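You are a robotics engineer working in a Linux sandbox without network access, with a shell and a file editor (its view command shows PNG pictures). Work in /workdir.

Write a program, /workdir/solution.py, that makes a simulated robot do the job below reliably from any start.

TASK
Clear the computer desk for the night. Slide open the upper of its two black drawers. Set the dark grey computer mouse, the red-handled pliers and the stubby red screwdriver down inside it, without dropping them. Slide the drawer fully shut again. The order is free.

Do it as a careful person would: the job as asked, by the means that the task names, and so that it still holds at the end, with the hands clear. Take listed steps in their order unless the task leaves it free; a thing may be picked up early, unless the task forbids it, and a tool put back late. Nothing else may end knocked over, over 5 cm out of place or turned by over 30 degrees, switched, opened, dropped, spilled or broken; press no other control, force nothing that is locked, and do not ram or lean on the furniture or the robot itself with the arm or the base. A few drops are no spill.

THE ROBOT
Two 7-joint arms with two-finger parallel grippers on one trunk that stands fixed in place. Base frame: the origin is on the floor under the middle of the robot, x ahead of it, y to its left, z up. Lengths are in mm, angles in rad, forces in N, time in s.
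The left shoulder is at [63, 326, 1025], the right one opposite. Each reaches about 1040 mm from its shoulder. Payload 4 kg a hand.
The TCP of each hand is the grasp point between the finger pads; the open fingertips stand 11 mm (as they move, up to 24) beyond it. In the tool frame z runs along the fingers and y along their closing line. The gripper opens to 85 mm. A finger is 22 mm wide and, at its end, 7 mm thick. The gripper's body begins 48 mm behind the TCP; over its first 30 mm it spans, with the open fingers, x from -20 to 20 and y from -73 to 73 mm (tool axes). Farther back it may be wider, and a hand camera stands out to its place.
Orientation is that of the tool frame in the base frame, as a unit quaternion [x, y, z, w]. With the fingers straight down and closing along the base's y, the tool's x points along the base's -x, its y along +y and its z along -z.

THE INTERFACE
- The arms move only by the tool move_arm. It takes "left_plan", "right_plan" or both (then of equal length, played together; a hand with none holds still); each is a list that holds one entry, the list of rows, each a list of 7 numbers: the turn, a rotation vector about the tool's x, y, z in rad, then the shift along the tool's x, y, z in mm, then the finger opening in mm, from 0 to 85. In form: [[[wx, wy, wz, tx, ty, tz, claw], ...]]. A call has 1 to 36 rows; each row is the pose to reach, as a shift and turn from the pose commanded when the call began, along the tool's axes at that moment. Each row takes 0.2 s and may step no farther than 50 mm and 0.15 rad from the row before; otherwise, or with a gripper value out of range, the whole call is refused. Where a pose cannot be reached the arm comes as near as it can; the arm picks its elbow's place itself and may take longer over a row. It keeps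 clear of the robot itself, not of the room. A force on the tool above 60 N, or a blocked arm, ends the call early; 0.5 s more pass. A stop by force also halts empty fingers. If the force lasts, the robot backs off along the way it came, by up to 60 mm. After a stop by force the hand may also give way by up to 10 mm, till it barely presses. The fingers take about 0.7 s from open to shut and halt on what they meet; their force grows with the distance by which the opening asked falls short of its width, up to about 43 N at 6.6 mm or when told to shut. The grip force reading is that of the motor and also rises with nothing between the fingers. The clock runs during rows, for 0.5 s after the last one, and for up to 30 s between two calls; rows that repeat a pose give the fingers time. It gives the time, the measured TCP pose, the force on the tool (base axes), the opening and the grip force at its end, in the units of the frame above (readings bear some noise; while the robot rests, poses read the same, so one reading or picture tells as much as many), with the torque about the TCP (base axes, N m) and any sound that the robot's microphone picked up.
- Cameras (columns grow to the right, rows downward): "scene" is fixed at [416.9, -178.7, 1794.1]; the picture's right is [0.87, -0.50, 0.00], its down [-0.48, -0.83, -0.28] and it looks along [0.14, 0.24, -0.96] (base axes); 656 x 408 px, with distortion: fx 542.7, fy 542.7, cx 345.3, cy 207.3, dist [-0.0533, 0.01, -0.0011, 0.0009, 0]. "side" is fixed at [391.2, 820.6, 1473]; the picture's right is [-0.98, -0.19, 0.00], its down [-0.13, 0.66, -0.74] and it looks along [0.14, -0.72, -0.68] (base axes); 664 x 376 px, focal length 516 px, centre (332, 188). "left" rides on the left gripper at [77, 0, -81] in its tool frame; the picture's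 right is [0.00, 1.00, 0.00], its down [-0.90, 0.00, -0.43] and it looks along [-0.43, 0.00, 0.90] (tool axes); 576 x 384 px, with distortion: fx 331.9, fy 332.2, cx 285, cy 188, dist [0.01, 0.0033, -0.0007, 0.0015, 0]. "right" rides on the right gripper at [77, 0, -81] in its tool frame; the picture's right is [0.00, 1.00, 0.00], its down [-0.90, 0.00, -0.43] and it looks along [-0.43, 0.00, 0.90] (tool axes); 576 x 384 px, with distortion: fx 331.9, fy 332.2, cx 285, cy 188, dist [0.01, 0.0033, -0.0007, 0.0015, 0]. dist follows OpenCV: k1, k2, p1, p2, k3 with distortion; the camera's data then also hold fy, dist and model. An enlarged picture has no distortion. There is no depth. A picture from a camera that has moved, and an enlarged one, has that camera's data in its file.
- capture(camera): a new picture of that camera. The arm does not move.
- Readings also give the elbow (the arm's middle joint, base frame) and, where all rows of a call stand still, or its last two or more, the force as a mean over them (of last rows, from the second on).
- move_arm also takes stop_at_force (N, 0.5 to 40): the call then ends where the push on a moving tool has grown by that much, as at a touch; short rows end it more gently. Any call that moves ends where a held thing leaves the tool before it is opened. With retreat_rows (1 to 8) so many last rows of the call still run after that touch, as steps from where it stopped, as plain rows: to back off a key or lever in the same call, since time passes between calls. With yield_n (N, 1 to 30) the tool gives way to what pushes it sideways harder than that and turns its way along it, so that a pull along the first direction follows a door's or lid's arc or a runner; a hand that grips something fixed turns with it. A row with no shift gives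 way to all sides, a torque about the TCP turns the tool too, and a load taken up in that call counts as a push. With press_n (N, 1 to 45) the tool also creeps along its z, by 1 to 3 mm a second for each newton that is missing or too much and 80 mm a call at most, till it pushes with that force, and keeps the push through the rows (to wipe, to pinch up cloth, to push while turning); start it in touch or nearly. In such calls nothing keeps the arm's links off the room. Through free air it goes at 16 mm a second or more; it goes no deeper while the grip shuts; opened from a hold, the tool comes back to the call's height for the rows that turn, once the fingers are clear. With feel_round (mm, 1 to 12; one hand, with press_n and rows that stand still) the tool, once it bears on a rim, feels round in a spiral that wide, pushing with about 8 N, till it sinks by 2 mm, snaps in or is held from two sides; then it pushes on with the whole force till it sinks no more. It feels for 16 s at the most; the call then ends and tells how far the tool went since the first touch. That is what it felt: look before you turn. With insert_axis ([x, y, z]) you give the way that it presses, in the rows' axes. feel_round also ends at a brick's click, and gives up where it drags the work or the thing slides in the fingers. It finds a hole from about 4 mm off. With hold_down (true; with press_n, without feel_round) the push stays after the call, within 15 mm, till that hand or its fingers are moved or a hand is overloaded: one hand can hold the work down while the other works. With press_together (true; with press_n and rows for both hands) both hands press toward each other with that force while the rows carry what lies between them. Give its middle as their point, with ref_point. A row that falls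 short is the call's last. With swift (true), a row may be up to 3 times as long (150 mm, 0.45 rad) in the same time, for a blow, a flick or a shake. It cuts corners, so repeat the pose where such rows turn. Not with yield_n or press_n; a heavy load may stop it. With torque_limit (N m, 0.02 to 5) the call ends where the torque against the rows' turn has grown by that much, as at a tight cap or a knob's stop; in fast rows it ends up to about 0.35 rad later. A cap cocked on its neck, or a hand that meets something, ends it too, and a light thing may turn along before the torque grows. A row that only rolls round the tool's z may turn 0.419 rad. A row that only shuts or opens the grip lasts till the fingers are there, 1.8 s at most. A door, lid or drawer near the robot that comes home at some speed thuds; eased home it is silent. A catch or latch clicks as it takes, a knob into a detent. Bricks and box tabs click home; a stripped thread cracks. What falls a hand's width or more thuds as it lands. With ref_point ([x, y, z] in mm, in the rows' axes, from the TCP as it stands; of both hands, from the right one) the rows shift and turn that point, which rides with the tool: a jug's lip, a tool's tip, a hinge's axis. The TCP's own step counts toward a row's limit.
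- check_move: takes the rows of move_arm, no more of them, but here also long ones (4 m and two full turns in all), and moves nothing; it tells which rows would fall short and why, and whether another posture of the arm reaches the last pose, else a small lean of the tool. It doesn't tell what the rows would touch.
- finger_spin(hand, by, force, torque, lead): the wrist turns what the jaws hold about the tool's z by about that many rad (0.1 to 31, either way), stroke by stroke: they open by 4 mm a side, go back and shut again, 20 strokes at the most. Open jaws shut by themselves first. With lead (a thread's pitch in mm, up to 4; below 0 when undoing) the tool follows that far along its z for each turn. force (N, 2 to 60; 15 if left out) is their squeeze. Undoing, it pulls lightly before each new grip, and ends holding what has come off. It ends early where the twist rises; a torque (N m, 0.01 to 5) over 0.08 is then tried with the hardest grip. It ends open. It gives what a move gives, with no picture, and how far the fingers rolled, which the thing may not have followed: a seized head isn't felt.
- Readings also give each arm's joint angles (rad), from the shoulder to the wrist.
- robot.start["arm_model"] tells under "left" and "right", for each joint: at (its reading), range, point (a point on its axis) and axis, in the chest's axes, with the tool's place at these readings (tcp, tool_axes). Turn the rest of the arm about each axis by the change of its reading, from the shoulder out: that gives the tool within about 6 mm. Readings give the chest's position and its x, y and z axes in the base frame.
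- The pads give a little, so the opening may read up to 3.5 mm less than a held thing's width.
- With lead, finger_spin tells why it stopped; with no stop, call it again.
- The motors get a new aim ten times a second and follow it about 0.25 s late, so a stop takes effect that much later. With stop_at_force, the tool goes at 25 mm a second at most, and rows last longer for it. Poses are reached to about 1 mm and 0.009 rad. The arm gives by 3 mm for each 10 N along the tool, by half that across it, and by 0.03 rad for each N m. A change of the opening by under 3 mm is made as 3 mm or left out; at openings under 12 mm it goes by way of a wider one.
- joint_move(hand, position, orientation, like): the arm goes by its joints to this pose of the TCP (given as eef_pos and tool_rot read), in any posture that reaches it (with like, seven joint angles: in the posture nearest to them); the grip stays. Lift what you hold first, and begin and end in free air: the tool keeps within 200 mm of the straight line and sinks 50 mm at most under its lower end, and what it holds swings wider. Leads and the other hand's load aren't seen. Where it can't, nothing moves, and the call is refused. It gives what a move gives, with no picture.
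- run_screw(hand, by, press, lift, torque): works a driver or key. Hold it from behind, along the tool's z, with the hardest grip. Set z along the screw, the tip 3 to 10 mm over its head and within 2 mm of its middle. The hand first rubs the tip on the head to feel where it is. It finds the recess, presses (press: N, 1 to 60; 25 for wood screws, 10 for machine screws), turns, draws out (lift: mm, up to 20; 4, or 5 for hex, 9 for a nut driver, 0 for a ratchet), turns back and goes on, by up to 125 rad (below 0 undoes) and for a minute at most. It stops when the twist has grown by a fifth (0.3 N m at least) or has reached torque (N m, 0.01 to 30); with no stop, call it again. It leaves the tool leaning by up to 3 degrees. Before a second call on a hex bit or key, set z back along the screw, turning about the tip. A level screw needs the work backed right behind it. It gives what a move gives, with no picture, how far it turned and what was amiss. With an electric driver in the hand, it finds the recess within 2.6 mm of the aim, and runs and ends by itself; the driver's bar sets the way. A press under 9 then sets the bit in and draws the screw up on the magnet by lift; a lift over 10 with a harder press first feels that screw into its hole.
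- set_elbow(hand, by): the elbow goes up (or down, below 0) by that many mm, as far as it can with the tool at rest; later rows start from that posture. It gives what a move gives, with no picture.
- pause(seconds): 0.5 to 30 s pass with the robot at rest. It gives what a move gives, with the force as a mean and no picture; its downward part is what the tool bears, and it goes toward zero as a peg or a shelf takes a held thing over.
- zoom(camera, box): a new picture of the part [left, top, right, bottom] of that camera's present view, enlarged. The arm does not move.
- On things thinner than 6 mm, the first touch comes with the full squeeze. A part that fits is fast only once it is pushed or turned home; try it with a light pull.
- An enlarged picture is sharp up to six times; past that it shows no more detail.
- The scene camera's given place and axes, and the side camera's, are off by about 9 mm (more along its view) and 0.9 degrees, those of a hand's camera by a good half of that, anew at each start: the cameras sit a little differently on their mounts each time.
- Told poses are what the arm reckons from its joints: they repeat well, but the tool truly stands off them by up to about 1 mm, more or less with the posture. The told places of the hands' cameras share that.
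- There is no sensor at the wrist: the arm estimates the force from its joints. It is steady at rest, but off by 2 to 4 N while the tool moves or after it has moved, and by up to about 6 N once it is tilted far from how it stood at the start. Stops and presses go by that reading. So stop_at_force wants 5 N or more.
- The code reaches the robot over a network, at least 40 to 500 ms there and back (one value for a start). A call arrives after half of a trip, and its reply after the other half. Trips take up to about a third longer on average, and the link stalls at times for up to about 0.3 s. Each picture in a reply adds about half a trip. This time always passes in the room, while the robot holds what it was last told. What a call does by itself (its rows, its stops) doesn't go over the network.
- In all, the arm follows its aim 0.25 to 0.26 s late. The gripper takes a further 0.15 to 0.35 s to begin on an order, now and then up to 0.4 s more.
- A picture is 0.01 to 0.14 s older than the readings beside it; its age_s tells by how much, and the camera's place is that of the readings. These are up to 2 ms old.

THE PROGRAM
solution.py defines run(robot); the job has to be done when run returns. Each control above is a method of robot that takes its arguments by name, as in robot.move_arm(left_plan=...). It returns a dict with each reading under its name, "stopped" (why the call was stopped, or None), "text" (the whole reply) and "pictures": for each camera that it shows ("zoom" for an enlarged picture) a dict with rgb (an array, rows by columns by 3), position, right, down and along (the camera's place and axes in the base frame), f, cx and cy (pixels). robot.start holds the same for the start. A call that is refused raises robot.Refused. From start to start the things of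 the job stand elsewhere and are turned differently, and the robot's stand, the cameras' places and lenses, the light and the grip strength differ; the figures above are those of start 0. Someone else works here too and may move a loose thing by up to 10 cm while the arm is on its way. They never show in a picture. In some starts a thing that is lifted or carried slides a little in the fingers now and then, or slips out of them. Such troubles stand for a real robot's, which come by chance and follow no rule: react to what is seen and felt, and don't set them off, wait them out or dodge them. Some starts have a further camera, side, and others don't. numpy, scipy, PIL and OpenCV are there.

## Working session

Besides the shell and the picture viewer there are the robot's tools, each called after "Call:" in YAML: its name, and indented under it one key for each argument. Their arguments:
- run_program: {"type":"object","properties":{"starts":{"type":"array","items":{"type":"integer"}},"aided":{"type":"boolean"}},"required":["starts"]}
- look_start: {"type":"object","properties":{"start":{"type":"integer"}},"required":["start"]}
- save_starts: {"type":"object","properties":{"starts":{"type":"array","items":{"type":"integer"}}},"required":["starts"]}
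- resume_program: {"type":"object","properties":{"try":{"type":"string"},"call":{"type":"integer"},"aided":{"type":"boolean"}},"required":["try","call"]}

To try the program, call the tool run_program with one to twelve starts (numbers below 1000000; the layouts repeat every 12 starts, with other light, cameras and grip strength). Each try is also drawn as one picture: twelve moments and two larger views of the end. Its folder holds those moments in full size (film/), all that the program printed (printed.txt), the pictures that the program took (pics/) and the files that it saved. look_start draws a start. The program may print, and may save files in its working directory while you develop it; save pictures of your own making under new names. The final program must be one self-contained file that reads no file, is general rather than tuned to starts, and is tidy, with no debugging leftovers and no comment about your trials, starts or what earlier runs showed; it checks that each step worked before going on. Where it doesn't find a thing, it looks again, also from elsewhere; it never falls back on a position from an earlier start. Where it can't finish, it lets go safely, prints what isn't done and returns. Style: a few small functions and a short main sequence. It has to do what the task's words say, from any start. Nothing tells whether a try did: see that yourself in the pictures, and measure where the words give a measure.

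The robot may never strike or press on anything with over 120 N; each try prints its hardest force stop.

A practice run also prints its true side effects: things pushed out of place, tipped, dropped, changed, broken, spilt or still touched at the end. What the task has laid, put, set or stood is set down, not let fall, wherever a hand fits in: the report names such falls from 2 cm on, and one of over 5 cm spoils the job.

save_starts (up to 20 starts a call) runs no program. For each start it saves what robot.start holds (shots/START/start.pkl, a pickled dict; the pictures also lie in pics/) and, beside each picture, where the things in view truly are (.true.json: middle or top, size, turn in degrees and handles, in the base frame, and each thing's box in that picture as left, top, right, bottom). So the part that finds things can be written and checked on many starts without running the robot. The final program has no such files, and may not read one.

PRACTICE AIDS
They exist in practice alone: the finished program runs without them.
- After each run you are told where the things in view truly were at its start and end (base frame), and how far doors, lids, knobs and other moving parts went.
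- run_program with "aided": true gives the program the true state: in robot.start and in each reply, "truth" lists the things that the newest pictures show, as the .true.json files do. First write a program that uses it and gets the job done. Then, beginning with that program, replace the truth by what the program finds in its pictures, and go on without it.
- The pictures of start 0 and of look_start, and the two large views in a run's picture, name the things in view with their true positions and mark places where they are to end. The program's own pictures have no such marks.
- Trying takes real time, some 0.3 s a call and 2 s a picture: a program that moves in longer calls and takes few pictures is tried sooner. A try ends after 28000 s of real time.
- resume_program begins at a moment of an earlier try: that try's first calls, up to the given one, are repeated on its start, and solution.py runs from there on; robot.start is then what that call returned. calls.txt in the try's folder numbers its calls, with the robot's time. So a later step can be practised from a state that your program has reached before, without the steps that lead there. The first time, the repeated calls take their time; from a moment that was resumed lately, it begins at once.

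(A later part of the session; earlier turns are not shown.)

```bash
cd /workdir; cat src/e_job.py
```

```text
# ---------------------------------------------------------------- the job

THINGS = ("pliers", "mouse", "screwdriver")
SHUT, AJAR, WIDE_OPEN = 4, 140, 350
SURE, VERY_SURE = 0.55, 0.7

# Where a hand looks from: x, y and z in the desk's frame, and its lean from straight down.
VIEWPOINTS = [(-190, -40, 1090, 0.87), (-200, 30, 1040, 0.5), (-60, -90, 1040, 0.7), (-60, 150, 1040, 0.7)]


def spots_in(frame, xs, ys):
    return moved(frame, grid(xs, ys, [0]).T)[:, :2]


class Job:
    """The steps of the job. Each one checks its outcome and raises Trouble with the hand clear."""

    def __init__(self, robot):
        self.robot, self.arms = robot, [Arm(robot, "left"), Arm(robot, "right")]
        self.room, self.drawer_view, self.shifted, self.stowed = None, None, set(), set()

    def attempt(self, step, *arguments, tries=3):
        for _ in range(tries):
            try:
                step(*arguments)
                return True
            except (Trouble, self.robot.Refused) as trouble:
                print(f"{step.__name__}: {trouble}")
        return False

    def park(self):
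        for arm in self.arms:
            if not arm.parked:
                route = next((path for path in self.room.routes(arm, arm.home) if arm.reaches(path)), None)
                for pose in route or [shift(z=max(0, 930 - arm.pose[2, 3])) @ arm.pose]:
                    arm.go(pose)
                arm.go_home()

    def begin(self, options, task):
        """Take the first option (arm, path, ...) that the robot can follow from home and go to its path's start."""
        self.park()
        for option in itertools.islice(options, 60):
            arm, path = option[:2]
            for route in itertools.islice(self.room.routes(arm, path[0]), 2):
                if arm.reaches(route + path[1:]):
                    for pose in route:
                        arm.go(pose)
                    return option
        raise Trouble(f"found no way to {task}")

    def survey(self, x, y, z, lean):
        """Look at the desk and the drawer from above, with the hand that would else be in the view."""
        yaw, nearer = grid((0, -0.25, 0.25), (0, 40))
        poses = self.room.desk @ shift(x + nearer, y, z) @ turn(2, yaw) @ turn(1, -lean) @ DOWN
        arms = sorted(self.arms, key=lambda arm: apart(arm.home, poses[0])[0])
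        options = ((arm, [pose]) for arm in arms for pose in poses if arm.forearm(pose)[2] > 20)
        return self.begin(options, "look at the desk")[0].look()

    def overviews(self):
        """Views of the room, by the fixed camera and then by the hands."""
        for arm in self.arms:
            arm.go_home()
        yield View(self.robot.start["pictures"]["scene"])
        yield View(self.robot.capture(camera="scene")["pictures"]["scene"])
        for arm in self.arms:
            for yaw in (0, -0.6 * np.sign(arm.shoulder[1])):
                arm.go(shift(*arm.shoulder) @ turn(2, yaw) @ shift(*-arm.shoulder) @ arm.home @ turn(1, 0.6))
                yield arm.look()
            arm.go_home()

    def find_desk(self):
        spots, yaws = grid(range(0, 1100, 15), range(-1000, 1000, 15)).T, np.radians(np.arange(-92, 93, 4))
        for view in self.overviews():
            place, match = view.fit(DESK_CORNER, 0, spots, yaws, 15)
            print("DBG desk", place, match)
            if match > SURE:
                self.room = Room(placed(place))
                return
        raise Trouble("can't find the desk")

    def see_handle(self):
        """Set the desk's frame and the drawer's opening exactly, by the desk's front edge and the upper handle."""
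        room, near = self.room, range(-48, 49, 3)
        yaws = heading(room.desk) + np.radians(np.arange(-4, 4.1, 0.5))
        for viewpoint in VIEWPOINTS[:2]:
            view = self.survey(*viewpoint)
            front, front_match = view.fit(DESK_EDGE, 0, spots_in(room.desk, near, [0]), yaws, 3)
            spots = spots_in(placed(front), range(-200, 10, 3), near)
            place, match = view.fit(HANDLE, 0, spots, front[2] + np.array([0, 0.002]), 3)
            print("DBG handle", front, front_match, place, match)
            if min(match, front_match) > SURE:
                room.opening = (front - place)[:2] @ placed(front)[:2, 0]
                room.desk = placed(place) @ shift(room.opening)
                print("DBG opening", room.opening)
                return
        raise Trouble("can't find the drawer's handle")

    def spot(self, view, name, spots, z, sure):
        """Note a thing's pose if the view shows it at one of the spots; more distinctive things can't pass for it."""
        view = view.without(self.room.bodies(itertools.takewhile(name.__ne__, LOOKS)))
        place, match = view.fit(LOOKS[name], z, spots, ALL_YAWS, 6)
        print("DBG spot", name, z, place, round(match, 2))
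        if match > sure:
            self.room.things[name] = placed(place, z)
        return match > sure

    def note_things(self, view):
        """Note where the things lie on the desk; what is known yields only to a clear sight."""
        spots = spots_in(self.room.desk, range(0, 420, 6), range(-230, 400, 6))
        for name in LOOKS:
            if name not in self.stowed:
                self.spot(view, name, spots, MAT_TOP, VERY_SURE if name in self.room.things else SURE)

    def find(self, name, *views):
        """Look for a thing on the desk and in the drawer, in these views and then from one viewpoint after another."""
        floor = spots_in(self.room.drawer(), range(50, 450, 6), range(-150, 151, 6))
        for view in itertools.chain(views, (self.survey(*viewpoint) for viewpoint in VIEWPOINTS)):
            self.note_things(view)
            if self.room.on_desk(name):
                return
            if self.spot(view, name, floor, DRAWER_FLOOR + 5, SURE):
                return self.stowed.add(name)
        raise Trouble(f"can't find the {name}")

    def reach_drawer(self, grips, costs, claw, goal):
        """Bring a hand before the best of the grips that lets it slide the drawer to the goal."""
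        room, options = self.room, []
        bulk = hand_balls(claw)[hand_balls(claw)[:, 3] > 5]
        stages = [(room.opening, -55), (room.opening, 0), (goal, 0), (goal, -55)]
        for arm in self.arms:
            paths = [room.drawer(opening) @ grips @ shift(z=back) for opening, back in stages]
            margin = np.min([room.margin(arm, poses, bulk, stage[0]) for poses, stage in zip(paths, stages)], axis=0)
            total = costs + tightness(margin, 30)
            options += [(arm, [poses[k] for poses in paths], total[k]) for k in cheapest(total, 30)]
        arm, path, _ = self.begin(sorted(options, key=lambda option: option[2]), "grip the drawer")
        return arm, path[1]

    def grip_drawer(self, arm, pose, width):
        """Feel the way to a grip and shut the fingers. A touch on the shut drawer tells where the desk truly is."""
        room = self.room
        if abs(pose[2, 2]) < 0.5:
            arm.feel(pose @ shift(z=18), 7)
            depth = (arm.pose - pose)[:3, 3] @ room.desk[:3, 0] - 2
            print("DBG touch", depth)
            if room.opening <= SHUT and abs(depth) < 14:
                room.desk, room.opening = room.drawer() @ shift(depth), 0
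                pose = shift(*room.desk[:3, 0] * depth) @ pose
            arm.go(arm.pose @ shift(z=-3.5))
        else:
            arm.feel(pose, 8)
        if (arm.pose - pose)[:3, 3] @ pose[:3, 2] < -12 or abs(arm.grip(0) - width) > 5:
            raise Trouble("missed the drawer")
        return shift(*room.desk[:3, 0] * room.opening) @ pose

    def slide(self, grips, width, goal):
        """Grip the drawer and slide it to the given opening."""
        room, claw, outward = self.room, width + 24, -self.room.desk[:3, 0]
        arm, pose = self.reach_drawer(*grips, claw, goal)
        try:
            arm.grip(claw)
            shut = self.grip_drawer(arm, pose, width)
            try:
                arm.go(shift(*outward * (max(goal, 15) - (arm.pose - shut)[:3, 3] @ outward)) @ arm.pose, 22, yield_n=10)
                if goal == 0:
                    arm.feel(shift(*outward * -40) @ arm.pose, 25 if room.opening > 20 else 40)
            finally:
                room.opening = (arm.pose - shut)[:3, 3] @ outward
            print("DBG slid", room.opening, arm.width)
            if abs(arm.width - width) > 5:
                raise Trouble("lost the drawer")
        finally:
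            arm.let_go(claw, [arm.pose @ shift(z=-55)])

    def open_drawer(self):
        room, corners = self.room, [(22, y, 710) for y in range(-186, 187, 31)]
        if room.opening < 190:
            self.see_handle()
        if room.opening < AJAR - 30:
            self.slide(handle_grips(), 15, AJAR)
        widest = max(opening for opening in range(AJAR, WIDE_OPEN + 1, 5)
                     if box_gaps(moved(room.drawer(opening), corners), np.eye(4), STAND).min() > 15)
        self.slide(panel_grips(), 18, widest)
        self.drawer_view = self.survey(*VIEWPOINTS[0])
        self.note_things(self.drawer_view)

    def shut_drawer(self):
        room = self.room
        self.park()
        room.things = {name: pose for name, pose in room.things.items() if room.on_desk(name)}
        if room.opening > AJAR + 30:
            self.slide(panel_grips(), 18, AJAR)
        try:
            self.slide(handle_grips(), 15, 0)
        finally:
            self.see_handle()
        if room.opening > SHUT:
            raise Trouble("the drawer is still ajar")

    def aim(self, grasp):
        """Look at a thing from close by and tell the pose that grasps it. It has to lie as it did, and clear."""
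        room, name, arm = self.room, grasp.name, grasp.arm
        before = room.things.pop(name)
        self.note_things(arm.look())
        if name not in room.things:
            raise Trouble(f"lost sight of the {name}")
        distance, angle = apart(before, room.things[name])
        pose = room.things[name] @ grasp.hold
        if distance > 15 or angle > 0.2 or room.margin(arm, pose @ shift(z=[0, -30, -60]), hand_balls(grasp.claw)).min() < -4:
            raise Trouble(f"things have moved at the {name}")
        return pose

    def pick(self, grasp):
        arm, name = grasp.arm, grasp.name
        arm.go(self.aim(grasp) @ shift(z=-60))
        pose = self.aim(grasp)
        del self.room.things[name]
        try:
            arm.grip(grasp.claw)
            arm.go(pose @ shift(z=-55))
            if arm.feel(pose, 8) > 5:
                raise Trouble(f"something is in the way at the {name}")
            if not -4 < arm.grip(0) - grasp.width < 4 + 25 * abs(grasp.skew):
                raise Trouble(f"missed the {name}")
        except Trouble:
            arm.let_go(grasp.claw, [pose @ shift(z=-60)])
            raise

    def carry(self, grasp, way, way_out):
        """Take what the hand holds along a way and set it down; if that fails, put it back."""
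        arm, trail = grasp.arm, [grasp.arm.pose]
        try:
            for pose in way[:-1]:
                arm.go(pose, 35)
                trail.insert(0, pose)
            arm.set_down(way[-1])
        except Trouble:
            try:
                if arm.holding():
                    for pose in trail[:-1]:
                        arm.go(pose, 35)
                    arm.set_down(trail[-1])
            finally:
                arm.let_go(grasp.claw, way_out[-1:] if arm.pose[2, 3] < DESK_TOP else [shift(z=70) @ arm.pose])
            raise

    def release(self, grasp, way_out):
        """Let go and back out; give a close view and a wider one of what was set down."""
        arm = grasp.arm
        arm.grip(grasp.claw)
        arm.go(way_out[0], 35)
        close = arm.look()
        arm.let_go(grasp.claw, way_out[1:])
        return arm.look(), close

    def advance(self, name):
        """Take a thing one step on: find it, bring it to a handier spot, or put it into the drawer."""
        room = self.room
        if not room.on_desk(name):
            return self.find(name)
        options = transfers(room, self.arms, self.drawer_view, name, name not in self.shifted)
        arm, _, grasp, way, way_out = self.begin(options, f"move the {name}")
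        print("DBG plan", name, arm.side, grasp.cost, grasp.width, grasp.skew, grasp.hold[:3, 2], (np.linalg.inv(room.drawer()) @ way[-1])[:3, 2:].T)
        self.pick(grasp)
        self.carry(grasp, way, way_out)
        if way[-1][2, 3] < DESK_TOP:
            room.things[name] = way[-1] @ np.linalg.inv(grasp.level)
        else:
            self.shifted.add(name)
        self.find(name, *self.release(grasp, way_out))

    def handy(self, name):
        return self.room.on_desk(name) and any(grasp.firm for grasp in grasps(self.room, self.arms, name)[:1])

    def fill_drawer(self):
        """Stow the things. One that offers no firm grasp waits until the others are out of its way."""
        steps_left = dict.fromkeys(THINGS, 8)
        while steps_left:
            name = next(filter(self.handy, steps_left), max(steps_left, key=steps_left.get))
            self.attempt(self.advance, name, tries=1)
            steps_left[name] -= 1
            if name in self.stowed or not steps_left[name]:
                del steps_left[name]


def run(robot):
    job, shut = Job(robot), True
    if job.attempt(job.find_desk):
        if job.attempt(job.open_drawer):
            job.fill_drawer()
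        shut = job.room.opening <= SHUT or job.attempt(job.shut_drawer)
        job.attempt(job.park)
    undone = [f"put the {name} into the drawer" for name in THINGS if name not in job.stowed]
    undone += [] if shut else ["shut the drawer"]
    print("Not done: " + "; ".join(undone) if undone else "Done.")
```

```bash
cd /workdir; cat src/b_see.py; cat src/z_dev.py; cat work/sum.sh; ls; ls runs 2>/dev/null | head -80
```

```text
# ---------------------------------------------------------------- seeing

LIGHT, RED, WOOD, GREY = range(4)


def edge(line, colour, gaps, spacing=9, mirror=True):
    """Samples (x, y, z, radius, direction, gap, colour) of an outline with the colour on its left.

    A round body is given by its core: it shows its outline one radius to the right of the line.
    """
    line, samples = np.array(line, float), []
    for start, step in zip(line, np.diff(line, axis=0)):
        count = max(1, round(np.linalg.norm(step[:3]) / spacing))
        samples += [[*start + step * (k + 0.5) / count, *step[:3], gap, colour] for k in range(count) for gap in gaps]
    samples = np.array(samples)
    return np.vstack([samples, samples * [1, -1, 1, 1, -1, 1, -1, 1, 1]]) if mirror else samples


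def flat(line, z):
    return [(x, y, z, 0) for x, y in line]


class View:
    """A picture without distortion, with a two-layer map for each colour that the finders use.

    Grey stands out in either of two ways: it is lighter than the mat, or less tinted than wood.
    """

    def __init__(self, picture, mount_error=0):
        f, cx, cy = picture["f"], picture["cx"], picture["cy"]
        lens = np.array([[f, 0, cx], [0, picture.get("fy", f), cy], [0, 0, 1]])
        rgb = cv2.undistort(picture["rgb"], lens, np.array(picture.get("dist", np.zeros(5))))
        self.eye, self.focus = picture["position"] + mount_error, f
        self.axes = np.array([picture["right"], picture["down"], picture["along"]])
        self.lens = lens @ self.axes
        red, green, blue = np.log(cv2.GaussianBlur(np.float32(rgb), (0, 0), 0.8) + 12).transpose(2, 0, 1)
        light, warm, yellow = (red + green + blue) / 3, red - green, green - blue
        redness, wood = np.maximum(warm - np.abs(yellow) - 0.08, 0) / 0.17, np.maximum(yellow - 0.08, 0) / 0.15
        plain = -np.maximum(np.abs(yellow), 0.06) / 0.1
        maps = [(light / 0.6,) * 2, (redness,) * 2, (wood,) * 2, (light / 0.3, plain)]
        self.maps = np.float32([np.dstack(layers) for layers in maps])
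        self.maps[:, [0, -1]] = self.maps[:, :, [0, -1]] = np.nan

    def without(self, balls):
        """This view with the red of some balls (x, y, z, radius) wiped out."""
        view = copy.deepcopy(self)
        for *centre, radius in balls:
            x, y, depth = self.lens @ (centre - self.eye)
            if depth > 50:
                cv2.circle(view.maps[RED], (int(x / depth), int(y / depth)), int(self.focus * (radius + 15) / depth), 0, -1)
        return view

    def read(self, colours, points, offsets=((0, 0, 0),)):
        """The colour maps at these points, a row for each offset; NaN outside the picture."""
        at = np.float32(self.lens @ (points - self.eye).T)[:, None] + np.float32(self.lens @ np.transpose(offsets))[..., None]
        rows, columns = self.maps.shape[1:3]
        depth = np.maximum(at[2], 1)
        column, row = np.clip(at[0] / depth, 0, columns - 1), np.clip(at[1] / depth, 0, rows - 1)
        return cv2.remap(self.maps.reshape(-1, columns, 2), column, row + np.float32(colours * rows),
                         cv2.INTER_LINEAR, borderMode=cv2.BORDER_REPLICATE)

    def match(self, model, pose, offsets):
        """How well a model's outlines show, from -1 to 1, for each offset of its pose; every colour counts."""
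        cores, radii, gaps, colours = moved(pose, model[:, :3]), model[:, 3:4], model[:, 7:8], model[:, 8]
        right = np.cross(model[:, 4:7] @ pose[:3, :3].T, self.eye - cores - offsets.mean(0))
        right /= np.linalg.norm(right, axis=1, keepdims=True)
        inside, outside = (self.read(colours, cores + right * (radii + side * gaps), offsets) for side in (-1, 1))
        contrast = np.tanh(np.maximum(*np.moveaxis(inside - outside, -1, 0)))
        parts = [contrast] + [contrast[:, colours == colour] for colour in set(colours)]
        whole, *single = (np.nansum(part, 1) / np.maximum(np.isfinite(part).sum(1), 0.8 * part.shape[1]) for part in parts)
        return (whole + np.min(single, axis=0)) / 2

    def fit(self, model, z, spots, yaws, step):
        """The best place of a model among these spots and yaws, refined, and its match."""
        def best(spots, yaws):
            offsets = np.column_stack([spots, np.full(len(spots), z)])
            scores = [self.match(model, turn(2, yaw), offsets) for yaw in yaws]
            return sorted(((s.max(), *spots[s.argmax()], yaw) for s, yaw in zip(scores, yaws)), reverse=True)

        def refined(score, x, y, yaw):
            for scale in (0.5, 0.25, 0.12, 0.06):
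                near = np.arange(-2, 3) * scale
                score, x, y, yaw = best(grid(x + near * step, y + near * step).T, yaw + near * (yaws[1] - yaws[0]))[0]
            return score, x, y, yaw

        tiles = (spots - spots.min(0)) // (40 * step) @ (1, 100)
        rough = sorted(found for tile in set(tiles) for found in best(spots[tiles == tile], yaws))
        score, *place = max(refined(*found) for found in rough[-8:])
        return np.array(place), score


def mount_error(picture, tool):
    """How far a hand's camera sits from its told place (tool axes), by the open pads' light sides."""
    outline = [(11, y, z, 0) for y, z in ((44, -26.5), (49.3, -26.5), (49.3, 8.3), (44, 8.3), (44, -26.5))]
    pads = np.vstack([edge(outline[k:k + 2], LIGHT, [0.7], 6 if k % 2 else 1.5) for k in range(4)])
    view, error = View(picture), np.zeros(3)
    for step, count in (((1, 1, 2), 13), ((0.25, 0.25, 0.5), 5)):
        near = np.arange(-count, count + 1)
        errors = error + grid(near, near, near).T * step @ view.axes
        error = errors[view.match(pads, tool, -errors).argmax()]
    return error @ tool[:3, :3]


DESK_CORNER = np.vstack([
    edge(flat([(0, 500), (0, -211)], DESK_TOP), WOOD, [14], 25, mirror=False),
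    edge(flat([(240, -211), (450, -211)], DESK_TOP), WOOD, [14], 25, mirror=False),
    edge(flat([(22, 53), (232, 53), (232, -203), (22, -203), (22, 53)], DESK_TOP), WOOD, [8], 20, mirror=False)])
DESK_EDGE = edge(flat([(3, 400), (3, -70)], DESK_TOP - 26), WOOD, [3, 6], 10, mirror=False)
HANDLE = np.vstack([
    edge(flat([(22, 0), (22, 48)], 594), LIGHT, [2, 5]),
    edge(flat([(22, 48), (0, 48)], 590), LIGHT, [2, 5], 4),
    edge(flat([(0, 48), (0, 0)], 580), LIGHT, [2, 5])])

PLIERS_HANDLE = [(-17, 10, 10, 8), (-25.5, 16, 10, 8), (-45.5, 27.7, 10, 8), (-75.5, 40.5, 10, 8), (-95.5, 46.2, 10, 8),
                 (-112, 49, 10, 8)]
# The most distinctive thing comes first.
LOOKS = {
    "pliers": np.vstack([
        edge(PLIERS_HANDLE, RED, [2, 6], 14),
        edge(PLIERS_HANDLE[:0:-1], RED, [2, 6], 14),
        edge([(-113, 52, 10, 7), (-114, 46, 10, 7)], RED, [2, 6]),
        edge([(46, 3.5, 9, 3.5), (18, 3.5, 9, 3.5)], GREY, [2.5])]),
    "screwdriver": np.vstack([
        edge([(6, 0, 12, 13.3), (-4, 0, 13, 12.5)], RED, [1.5, 4], 5),
        edge([(-5, 9, 24, 0), (-5, 0, 27, 0)], RED, [2, 5], 5),
        edge([(-37.5, 0, 33.5, 0), (-38, 11, 29.5, 0)], RED, [3], 4),
        edge([(-40, 0, 17, 17), (-44, 0, 17.5, 16)], RED, [2, 4]),
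        edge([(-38, 6, 17, 12), (-38, 0, 17, 12)], RED, [2.5], 3),
        edge([(-10, 0, 13.7, 14.5), (-24, 0, 15.3, 17.5), (-34, 0, 16.5, 17.5)], GREY, [2, 5], 5),
        edge([(35, 0, 8.5, 2.7), (13, 0, 11, 2.7)], GREY, [1.5, 2.7], 8)]),
    "mouse": np.vstack([
        edge([(36, 0, 10, 15), (33, 4, 10, 15), (24, 7, 10, 16), (10, 7.5, 11, 18), (-14, 7, 12, 20), (-26, 5, 12, 20),
              (-31, 2, 12, 19), (-32, 0, 12, 19)], GREY, [2, 6], 7),
        edge([(33, 0, 31, 4), (25, 0, 32, 4)], RED, [4], 4),
        edge([(29, 0, 32, 9), (29, 1, 32, 9)], RED, [9]),
        edge([(29, 1, 32, 9), (29, 0, 32, 9)], RED, [9])])}


# ---- development wrapper
_run = run
class _Log:
    def __init__(s, robot): s._r = robot; s.start = robot.start; s.Refused = robot.Refused; s.n = 0; s.hist = []; s.f = open('log.txt', 'w')
    def __getattr__(s, k):
        f = getattr(s._r, k)
        def g(**kw):
            import pickle
            s.n += 1
            r = f(**kw)
            side = kw.get('hand') or ('left' if 'left_plan' in kw else 'right')
            if k in ('move_arm', 'joint_move'):
                o = {a[:4]: b for a, b in kw.items() if a in ('stop_at_force', 'yield_n', 'press_n')}
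                extra = [l for l in r['text'].split('\n') if not l.startswith(('left', 'right', 't:', 'chest', 'stopped'))]
                st = (r['stopped'] or '').replace('the force on the tool changed by as much as was asked', 'TOUCH').split('; the commanded')[0]
                _print(f"  #{s.n} {k[:4]} {side[0]} t={r['t']:.0f} p={np.round(r[side+'_eef_pos']).astype(int).tolist()} F={r[side+'_ft_force']} w={r[side+'_grip_width']} g={r[side+'_grasp_force']} q={np.round(r[side+'_joint angles'],1).tolist()} {o or ''} {st} {extra or ''}", file=s.f, flush=True)
                s.hist.append((s.n, side, {a: b for a, b in r.items() if a != 'pictures'}))
            elif k == 'check_move':
                if 'fall short' in r['text']: _print(f"  #{s.n} check", r['text'][:220], file=s.f, flush=True)
            else:
                _print(f"  #{s.n} {k} {kw}", file=s.f, flush=True)
                room = _JOB[0].room
                for c, p in r['pictures'].items():
                    pickle.dump(dict(pic=p, truth=r.get('truth'), arms={a.side: (a.pose, a.mount_error, a.width) for a in _JOB[0].arms},
                                     desk=room and room.desk, opening=room and room.opening), open(f'c{s.n:03d}_{c}.pkl', 'wb'))
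            return r
        return g
_JOB = []
_init = Job.__init__
def _init2(self, *a):
    _JOB.append(self); _init(self, *a); print('DBG mount', [a.mount_error for a in self.arms])
Job.__init__ = _init2
_print = print
def run(robot):
    global print
    np.set_printoptions(precision=2, suppress=True, linewidth=200)
    import time, pickle; t = time.process_time(); log = _Log(robot)
    def print(*a):
        _print(*a, file=log.f, flush=True)
        if not str(a[0]).startswith('DBG'): _print(f'#{log.n}', *a)
    try: _run(log)
    finally:
        print('cpu', round(time.process_time() - t)); pickle.dump(log.hist, open('hist.pkl', 'wb'))
#!/bin/bash
for d in /workdir/runs/$1; do echo "== $(basename $d)"; grep -E "^DBG (desk|handle|opening|touch|slid|plan|set down|spot .* 475)|^[^ D]|^Done" $d/log.txt | grep -v "^cpu" | sed -E 's/^DBG //; s/([0-9]\.[0-9]{2})[0-9]+/\1/g; s/-1.11e-16/0/; s/\[\[.*//; s/ +/ /g' | tr '\n' '|' ; echo; echo "checks failed: $(grep -c 'fall short' $d/log.txt)"; done
__pycache__
build.sh
clean.py
pics
runs
shots
solution.py
src
src_v1
src_v2
start0
work
002_start0
003_start0
004_start0
008_start0
009_start1
009_start10
009_start3
009_start7
009_start8
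009_start9
010_start10
010_start3
010_start7
010_start9
011_start12
011_start13
011_start14
011_start16
011_start17
011_start18
011_start19
011_start20
011_start23
012_start200
012_start201
012_start202
012_start203
012_start204
012_start205
012_start206
012_start207
012_start208
012_start209
012_start210
012_start211
013_start204
013_start25
013_start26
013_start27
013_start28
013_start29
013_start31
013_start33
```

```bash
cd /workdir; for r in 008_start0 011_start12 012_start204 013_start204; do echo == $r; grep -n -E "^  #|slid|touch|opening|^[a-z_]+:" runs/$r/log.txt | head -30 | cut -c1-260; done
```

```text
== 008_start0
== 011_start12
2:  #1 join l t=8 p=[512, 521, 1025] F=[0.7, -0.9, 0.2] w=85.1 g=0.0 q=[-0.2, 0.2, 0.2, 1.8, -0.1, 0.8, 0.1]   
3:  #2 join r t=16 p=[511, -521, 1025] F=[1.4, 0.9, 0.7] w=85.1 g=0.1 q=[-0.2, 0.2, 0.2, 1.8, -0.1, 0.8, 0.1]   
5:  #4 move l t=21 p=[543, 53, 1090] F=[1.3, -2.6, -1.0] w=85.1 g=0.0 q=[0.8, 0.2, -0.1, 1.8, 1.1, 0.8, -1.6]   
6:  #5 capture {'camera': 'left'}
8:DBG opening 2.17606257667213
9:  #7 move l t=25 p=[511, 522, 1026] F=[0.6, -1.1, 1.3] w=85.1 g=0.1 q=[-0.2, 0.2, 0.2, 1.8, -0.1, 0.8, 0.1]   
10:  #8 join l t=26 p=[512, 521, 1025] F=[0.2, -0.7, 1.5] w=85.1 g=0.1 q=[-0.2, 0.2, 0.2, 1.8, -0.1, 0.8, 0.1]   
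11:  #10 move l t=32 p=[663, 101, 880] F=[0.3, -1.5, -0.2] w=85.1 g=0.2 q=[1.5, 2.0, 1.5, 2.1, -0.0, -0.7, -0.4]   
12:  #11 move l t=38 p=[662, 103, 591] F=[-0.1, -1.4, 2.3] w=85.1 g=0.0 q=[0.9, 1.9, 0.4, 1.5, -0.9, -1.4, 1.1]   
13:  #12 move l t=40 p=[663, 102, 592] F=[-1.0, -1.6, 0.2] w=39.2 g=0.2 q=[0.9, 1.9, 0.4, 1.5, -0.9, -1.4, 1.1]   
14:  #13 move l t=46 p=[727, 95, 586] F=[-2.3, -2.9, 0.4] w=39.2 g=0.6 q=[0.9, 1.9, 0.5, 1.3, -0.8, -1.2, 1.2] {'stop': 7}  
15:DBG touch [ 0.75  0.75 10.31]
16:  #14 move l t=46 p=[725, 96, 587] F=[0.8, -2.5, 0.8] w=39.2 g=0.1 q=[0.9, 1.9, 0.5, 1.3, -0.8, -1.2, 1.2]   
17:  #15 move l t=48 p=[726, 95, 589] F=[0.5, -1.0, 3.7] w=14.7 g=38.2 q=[0.9, 1.9, 0.5, 1.3, -0.8, -1.2, 1.2]   
18:  #16 move l t=51 p=[580, 92, 589] F=[3.6, -2.0, 3.8] w=14.7 g=37.5 q=[1.1, 1.9, 0.3, 1.6, -1.0, -1.5, 1.1] {'yiel': 10}  
19:DBG slid 139.30387068334667 14.7
20:  #17 move l t=53 p=[580, 92, 589] F=[0.8, -2.6, 0.0] w=39.2 g=0.0 q=[1.1, 1.9, 0.3, 1.6, -1.0, -1.5, 1.1]   
21:  #18 move l t=55 p=[524, 97, 591] F=[1.9, -1.9, -0.3] w=39.2 g=0.1 q=[1.2, 1.9, 0.2, 1.7, -1.1, -1.6, 1.0]   
22:  #19 move l t=56 p=[524, 98, 591] F=[1.9, -1.7, -0.3] w=85.1 g=0.0 q=[1.2, 1.9, 0.2, 1.7, -1.1, -1.6, 1.0]   
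23:  #20 move l t=60 p=[524, 96, 931] F=[0.6, -2.7, 1.0] w=85.1 g=0.0 q=[1.2, 1.0, 0.4, 2.5, -0.8, -1.5, 1.1]   
24:  #21 join l t=67 p=[511, 521, 1025] F=[0.6, -0.9, 0.7] w=85.1 g=0.1 q=[-0.2, 0.2, 0.2, 1.8, -0.1, 0.8, 0.1]   
25:  #23 move l t=72 p=[617, 93, 770] F=[0.7, 0.7, 0.4] w=85.1 g=0.1 q=[0.3, 1.0, -0.3, 1.2, 0.3, 1.0, 1.0]   
26:  #24 move l t=74 p=[617, 93, 770] F=[0.8, 0.8, 0.3] w=42.4 g=0.1 q=[0.3, 1.0, -0.3, 1.2, 0.3, 1.0, 1.0]   
27:  #25 move l t=78 p=[618, 94, 714] F=[1.1, -0.3, 2.2] w=42.4 g=0.1 q=[0.3, 1.1, -0.2, 1.2, 0.3, 0.9, 1.0] {'stop': 8}  
28:  #26 move l t=80 p=[616, 94, 714] F=[-2.4, 1.5, 0.9] w=16.0 g=37.8 q=[0.3, 1.1, -0.2, 1.2, 0.3, 0.9, 1.0]   
29:  #27 move l t=84 p=[409, 90, 714] F=[4.4, -1.2, 2.0] w=16.0 g=38.2 q=[0.5, 0.8, -0.2, 2.0, 0.3, 0.4, 0.7] {'yiel': 10}  
30:DBG slid 347.88406750875663 16.0
31:  #28 move l t=86 p=[408, 91, 713] F=[2.5, 1.5, 0.3] w=41.6 g=0.0 q=[0.5, 0.8, -0.2, 1.9, 0.3, 0.4, 0.7]   
32:  #29 move l t=87 p=[409, 91, 770] F=[-0.9, -0.4, 0.3] w=41.6 g=0.1 q=[0.4, 0.7, -0.2, 1.9, 0.3, 0.5, 0.7]   
33:  #30 move l t=89 p=[409, 90, 770] F=[1.3, 0.3, 0.1] w=85.1 g=0.0 q=[0.5, 0.7, -0.2, 1.9, 0.3, 0.5, 0.7]   
== 012_start204
2:  #1 join l t=9 p=[512, 521, 1025] F=[2.3, -0.2, 0.3] w=85.3 g=0.1 q=[-0.2, 0.2, 0.2, 1.8, -0.1, 0.8, 0.1]   
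3:  #2 join r t=16 p=[511, -521, 1025] F=[-2.0, 1.3, -1.7] w=85.3 g=0.1 q=[-0.3, 0.2, 0.2, 1.8, -0.1, 0.8, 0.1]   
5:  #4 move l t=22 p=[547, 42, 1091] F=[1.6, 1.5, 1.9] w=85.3 g=0.1 q=[0.7, 0.3, -0.2, 1.8, 1.1, 0.8, -1.6]   
6:  #5 capture {'camera': 'left'}
8:DBG opening -0.42204807819200607
9:  #7 move l t=26 p=[511, 522, 1024] F=[0.5, 1.5, 0.7] w=85.3 g=0.0 q=[-0.2, 0.2, 0.2, 1.8, -0.1, 0.8, 0.1]   
10:  #8 join l t=27 p=[511, 521, 1024] F=[1.4, 1.2, -0.1] w=85.3 g=0.1 q=[-0.2, 0.2, 0.2, 1.8, -0.1, 0.7, 0.1]   
11:  #10 move l t=31 p=[669, 98, 800] F=[3.0, 2.5, 0.9] w=85.3 g=0.0 q=[1.4, 1.5, 1.2, 1.8, 0.6, -0.0, -1.2]   
12:  #11 move l t=38 p=[669, 98, 621] F=[1.6, 0.8, 2.8] w=85.3 g=0.1 q=[1.3, 2.0, 0.9, 1.6, 2.0, 0.8, -2.4]   
13:open_drawer: the left hand fell short
14:  #13 move l t=43 p=[511, 522, 1024] F=[1.3, 1.7, 0.8] w=85.3 g=0.1 q=[0.6, 0.4, 1.3, 1.8, 2.5, -0.9, -2.5]   
15:  #14 join l t=54 p=[511, 521, 1025] F=[-0.1, 1.6, -0.7] w=85.3 g=0.1 q=[-0.2, 0.2, 0.3, 1.8, -0.1, 0.8, 0.1]   
16:  #16 move l t=58 p=[542, 48, 1090] F=[0.9, 1.1, 1.3] w=85.3 g=0.1 q=[0.8, 0.2, -0.0, 1.8, 1.0, 0.8, -1.5]   
17:  #17 capture {'camera': 'left'}
19:DBG opening -0.9848860977763813
20:  #19 move l t=62 p=[512, 522, 1027] F=[1.1, 1.1, 1.5] w=85.3 g=0.0 q=[-0.1, 0.2, 0.4, 1.8, -0.1, 0.7, 0.1]   
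21:  #20 join l t=63 p=[511, 521, 1024] F=[2.6, 2.3, -0.7] w=85.3 g=0.1 q=[-0.2, 0.2, 0.2, 1.8, -0.1, 0.8, 0.1]   
22:  #22 move l t=68 p=[670, 97, 802] F=[3.6, 2.4, 2.9] w=85.3 g=0.0 q=[1.4, 1.5, 1.2, 1.8, 0.6, -0.0, -1.2]   
23:  #23 move l t=74 p=[670, 98, 622] F=[1.9, 2.4, 2.5] w=85.3 g=0.1 q=[1.3, 2.0, 0.9, 1.6, 2.0, 0.8, -2.4]   
24:open_drawer: the left hand fell short
25:  #25 move l t=80 p=[512, 520, 1026] F=[3.2, 1.4, -0.2] w=85.3 g=0.1 q=[0.6, 0.4, 1.4, 1.8, 2.5, -0.9, -2.5]   
26:  #26 join l t=91 p=[511, 521, 1025] F=[2.1, 1.3, -0.8] w=85.3 g=0.0 q=[-0.2, 0.2, 0.2, 1.8, -0.1, 0.8, 0.1]   
27:  #28 move l t=95 p=[541, 49, 1090] F=[1.9, 1.9, 1.2] w=85.3 g=0.1 q=[0.8, 0.2, -0.1, 1.8, 1.1, 0.8, -1.6]   
28:  #29 capture {'camera': 'left'}
30:DBG opening -1.1919439471646975
31:  #31 move l t=100 p=[512, 521, 1024] F=[1.8, 1.6, 0.9] w=85.3 g=0.1 q=[-0.3, 0.2, 0.1, 1.8, -0.1, 0.7, 0.1]   
32:  #32 join l t=100 p=[511, 521, 1024] F=[1.7, 0.2, -0.4] w=85.3 g=0.0 q=[-0.2, 0.2, 0.2, 1.8, -0.1, 0.7, 0.1]   
33:  #34 move l t=105 p=[670, 98, 800] F=[2.7, 2.5, 1.6] w=85.3 g=0.1 q=[1.4, 1.5, 1.2, 1.8, 0.6, -0.0, -1.2]   
34:  #35 move l t=112 p=[670, 99, 621] F=[0.8, 1.7, 4.0] w=85.3 g=0.0 q=[1.3, 2.0, 0.9, 1.6, 2.0, 0.8, -2.4]   
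35:open_drawer: the left hand fell short
== 013_start204
2:  #1 join l t=9 p=[511, 521, 1025] F=[2.9, 0.1, 0.2] w=85.3 g=0.1 q=[-0.2, 0.2, 0.2, 1.8, -0.1, 0.8, 0.1]   
3:  #2 join r t=16 p=[512, -521, 1025] F=[-3.0, 2.0, -2.1] w=85.3 g=0.1 q=[-0.3, 0.2, 0.2, 1.8, -0.1, 0.8, 0.1]   
5:  #4 move l t=22 p=[549, 42, 1091] F=[1.8, 1.9, 2.7] w=85.3 g=0.1 q=[0.7, 0.3, -0.2, 1.8, 1.1, 0.8, -1.6]   
6:  #5 capture {'camera': 'left'}
8:DBG opening -1.1687874405080367
9:  #7 move l t=26 p=[512, 521, 1026] F=[1.6, 0.5, 1.1] w=85.3 g=0.0 q=[-0.2, 0.2, 0.2, 1.8, -0.1, 0.8, 0.1]   
10:  #8 join l t=27 p=[512, 521, 1025] F=[1.7, 0.8, 0.7] w=85.3 g=0.1 q=[-0.2, 0.2, 0.2, 1.8, -0.1, 0.8, 0.1]   
11:  #10 move l t=34 p=[670, 97, 800] F=[1.1, 1.9, 3.8] w=85.3 g=0.0 q=[1.4, 1.7, 1.0, 2.0, -0.7, -0.9, 0.5]   
12:  #11 move l t=36 p=[669, 99, 590] F=[0.8, 1.3, 2.6] w=85.3 g=0.0 q=[1.2, 2.0, 0.7, 1.5, -1.1, -1.0, 0.9]   
13:  #12 move l t=38 p=[668, 99, 591] F=[2.2, 1.3, 2.5] w=38.9 g=0.0 q=[1.2, 2.0, 0.7, 1.5, -1.1, -1.0, 0.9]   
14:  #13 move l t=43 p=[726, 93, 586] F=[-0.5, 1.3, 2.4] w=38.9 g=0.0 q=[1.1, 2.0, 0.8, 1.3, -1.1, -0.9, 1.0] {'stop': 7} stopped in row 22 (left hand): TOUCH 
15:DBG touch 0.2096470669358097
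16:  #14 move l t=44 p=[723, 92, 588] F=[1.0, 0.9, 2.8] w=38.9 g=0.0 q=[1.1, 2.0, 0.8, 1.3, -1.1, -0.9, 1.0]   
17:  #15 move l t=46 p=[723, 92, 589] F=[2.2, 2.5, 5.0] w=14.7 g=41.8 q=[1.1, 2.0, 0.8, 1.3, -1.1, -0.9, 1.0]   
18:  #16 move l t=48 p=[592, 89, 589] F=[-1.6, 2.5, 6.7] w=14.7 g=41.6 q=[1.3, 2.0, 0.5, 1.6, -1.1, -1.2, 1.0] {'yiel': 10} stopped in row 11 (left hand): the arm was blocked (hand on something outside) ['stops so far: 1']
19:  #17 move l t=50 p=[592, 89, 589] F=[3.1, 2.5, 3.2] w=39.3 g=0.0 q=[1.3, 2.0, 0.5, 1.6, -1.1, -1.2, 1.0]   ['stops so far: 1']
20:  #18 move l t=52 p=[540, 95, 593] F=[2.6, 1.7, 1.8] w=39.3 g=0.1 q=[1.2, 1.9, 0.3, 1.7, -1.1, -1.5, 1.0]   ['stops so far: 1']
21:  #19 move l t=54 p=[540, 95, 592] F=[2.9, 1.9, 1.6] w=85.3 g=0.0 q=[1.2, 1.9, 0.3, 1.7, -1.1, -1.5, 1.0]   ['stops so far: 1']
22:open_drawer: stopped in row 11 (left hand): the arm was blocked (hand on something outside); the commanded pose is now the measured one
23:  #20 move l t=57 p=[539, 94, 930] F=[1.7, 0.4, 2.4] w=85.3 g=0.0 q=[1.2, 1.1, 0.5, 2.4, -0.8, -1.4, 1.1]   ['stops so far: 1']
24:  #21 join l t=64 p=[512, 521, 1025] F=[2.0, 0.7, -0.1] w=85.3 g=0.0 q=[-0.2, 0.2, 0.3, 1.8, -0.1, 0.8, 0.1]   ['stops so far: 1']
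25:  #23 move l t=68 p=[542, 49, 1092] F=[2.7, 1.7, 2.9] w=85.3 g=0.1 q=[0.7, 0.2, -0.2, 1.8, 1.1, 0.8, -1.6]   ['stops so far: 1']
26:  #24 capture {'camera': 'left'}
28:DBG opening 131.58926644774914
29:  #26 move l t=72 p=[512, 522, 1025] F=[2.0, 2.6, 0.3] w=85.3 g=0.1 q=[-0.2, 0.2, 0.3, 1.8, -0.1, 0.7, 0.1]   ['stops so far: 1']
30:  #27 join l t=73 p=[511, 521, 1024] F=[1.5, 1.6, 0.2] w=85.3 g=0.2 q=[-0.2, 0.2, 0.3, 1.8, -0.1, 0.8, 0.1]   ['stops so far: 1']
31:  #29 move l t=78 p=[633, 92, 769] F=[1.8, 0.7, -0.8] w=85.3 g=0.0 q=[0.3, 1.0, -0.2, 1.1, 0.3, 1.0, 1.0]   ['stops so far: 1']
32:  #30 move l t=80 p=[633, 92, 769] F=[1.6, 0.6, -0.6] w=42.4 g=0.1 q=[0.3, 1.0, -0.2, 1.1, 0.3, 1.0, 1.0]   ['stops so far: 1']
33:  #31 move l t=84 p=[630, 91, 714] F=[2.2, 1.0, -0.3] w=42.4 g=0.1 q=[0.3, 1.1, -0.2, 1.1, 0.3, 0.9, 1.0] {'stop': 8}  ['stops so far: 1']
34:  #32 move l t=86 p=[629, 91, 714] F=[-1.3, 3.1, 0.8] w=16.0 g=41.7 q=[0.3, 1.1, -0.2, 1.1, 0.3, 0.9, 1.0]   ['stops so far: 1']grep: runs/008_start0/log.txt: No such file or directory
```

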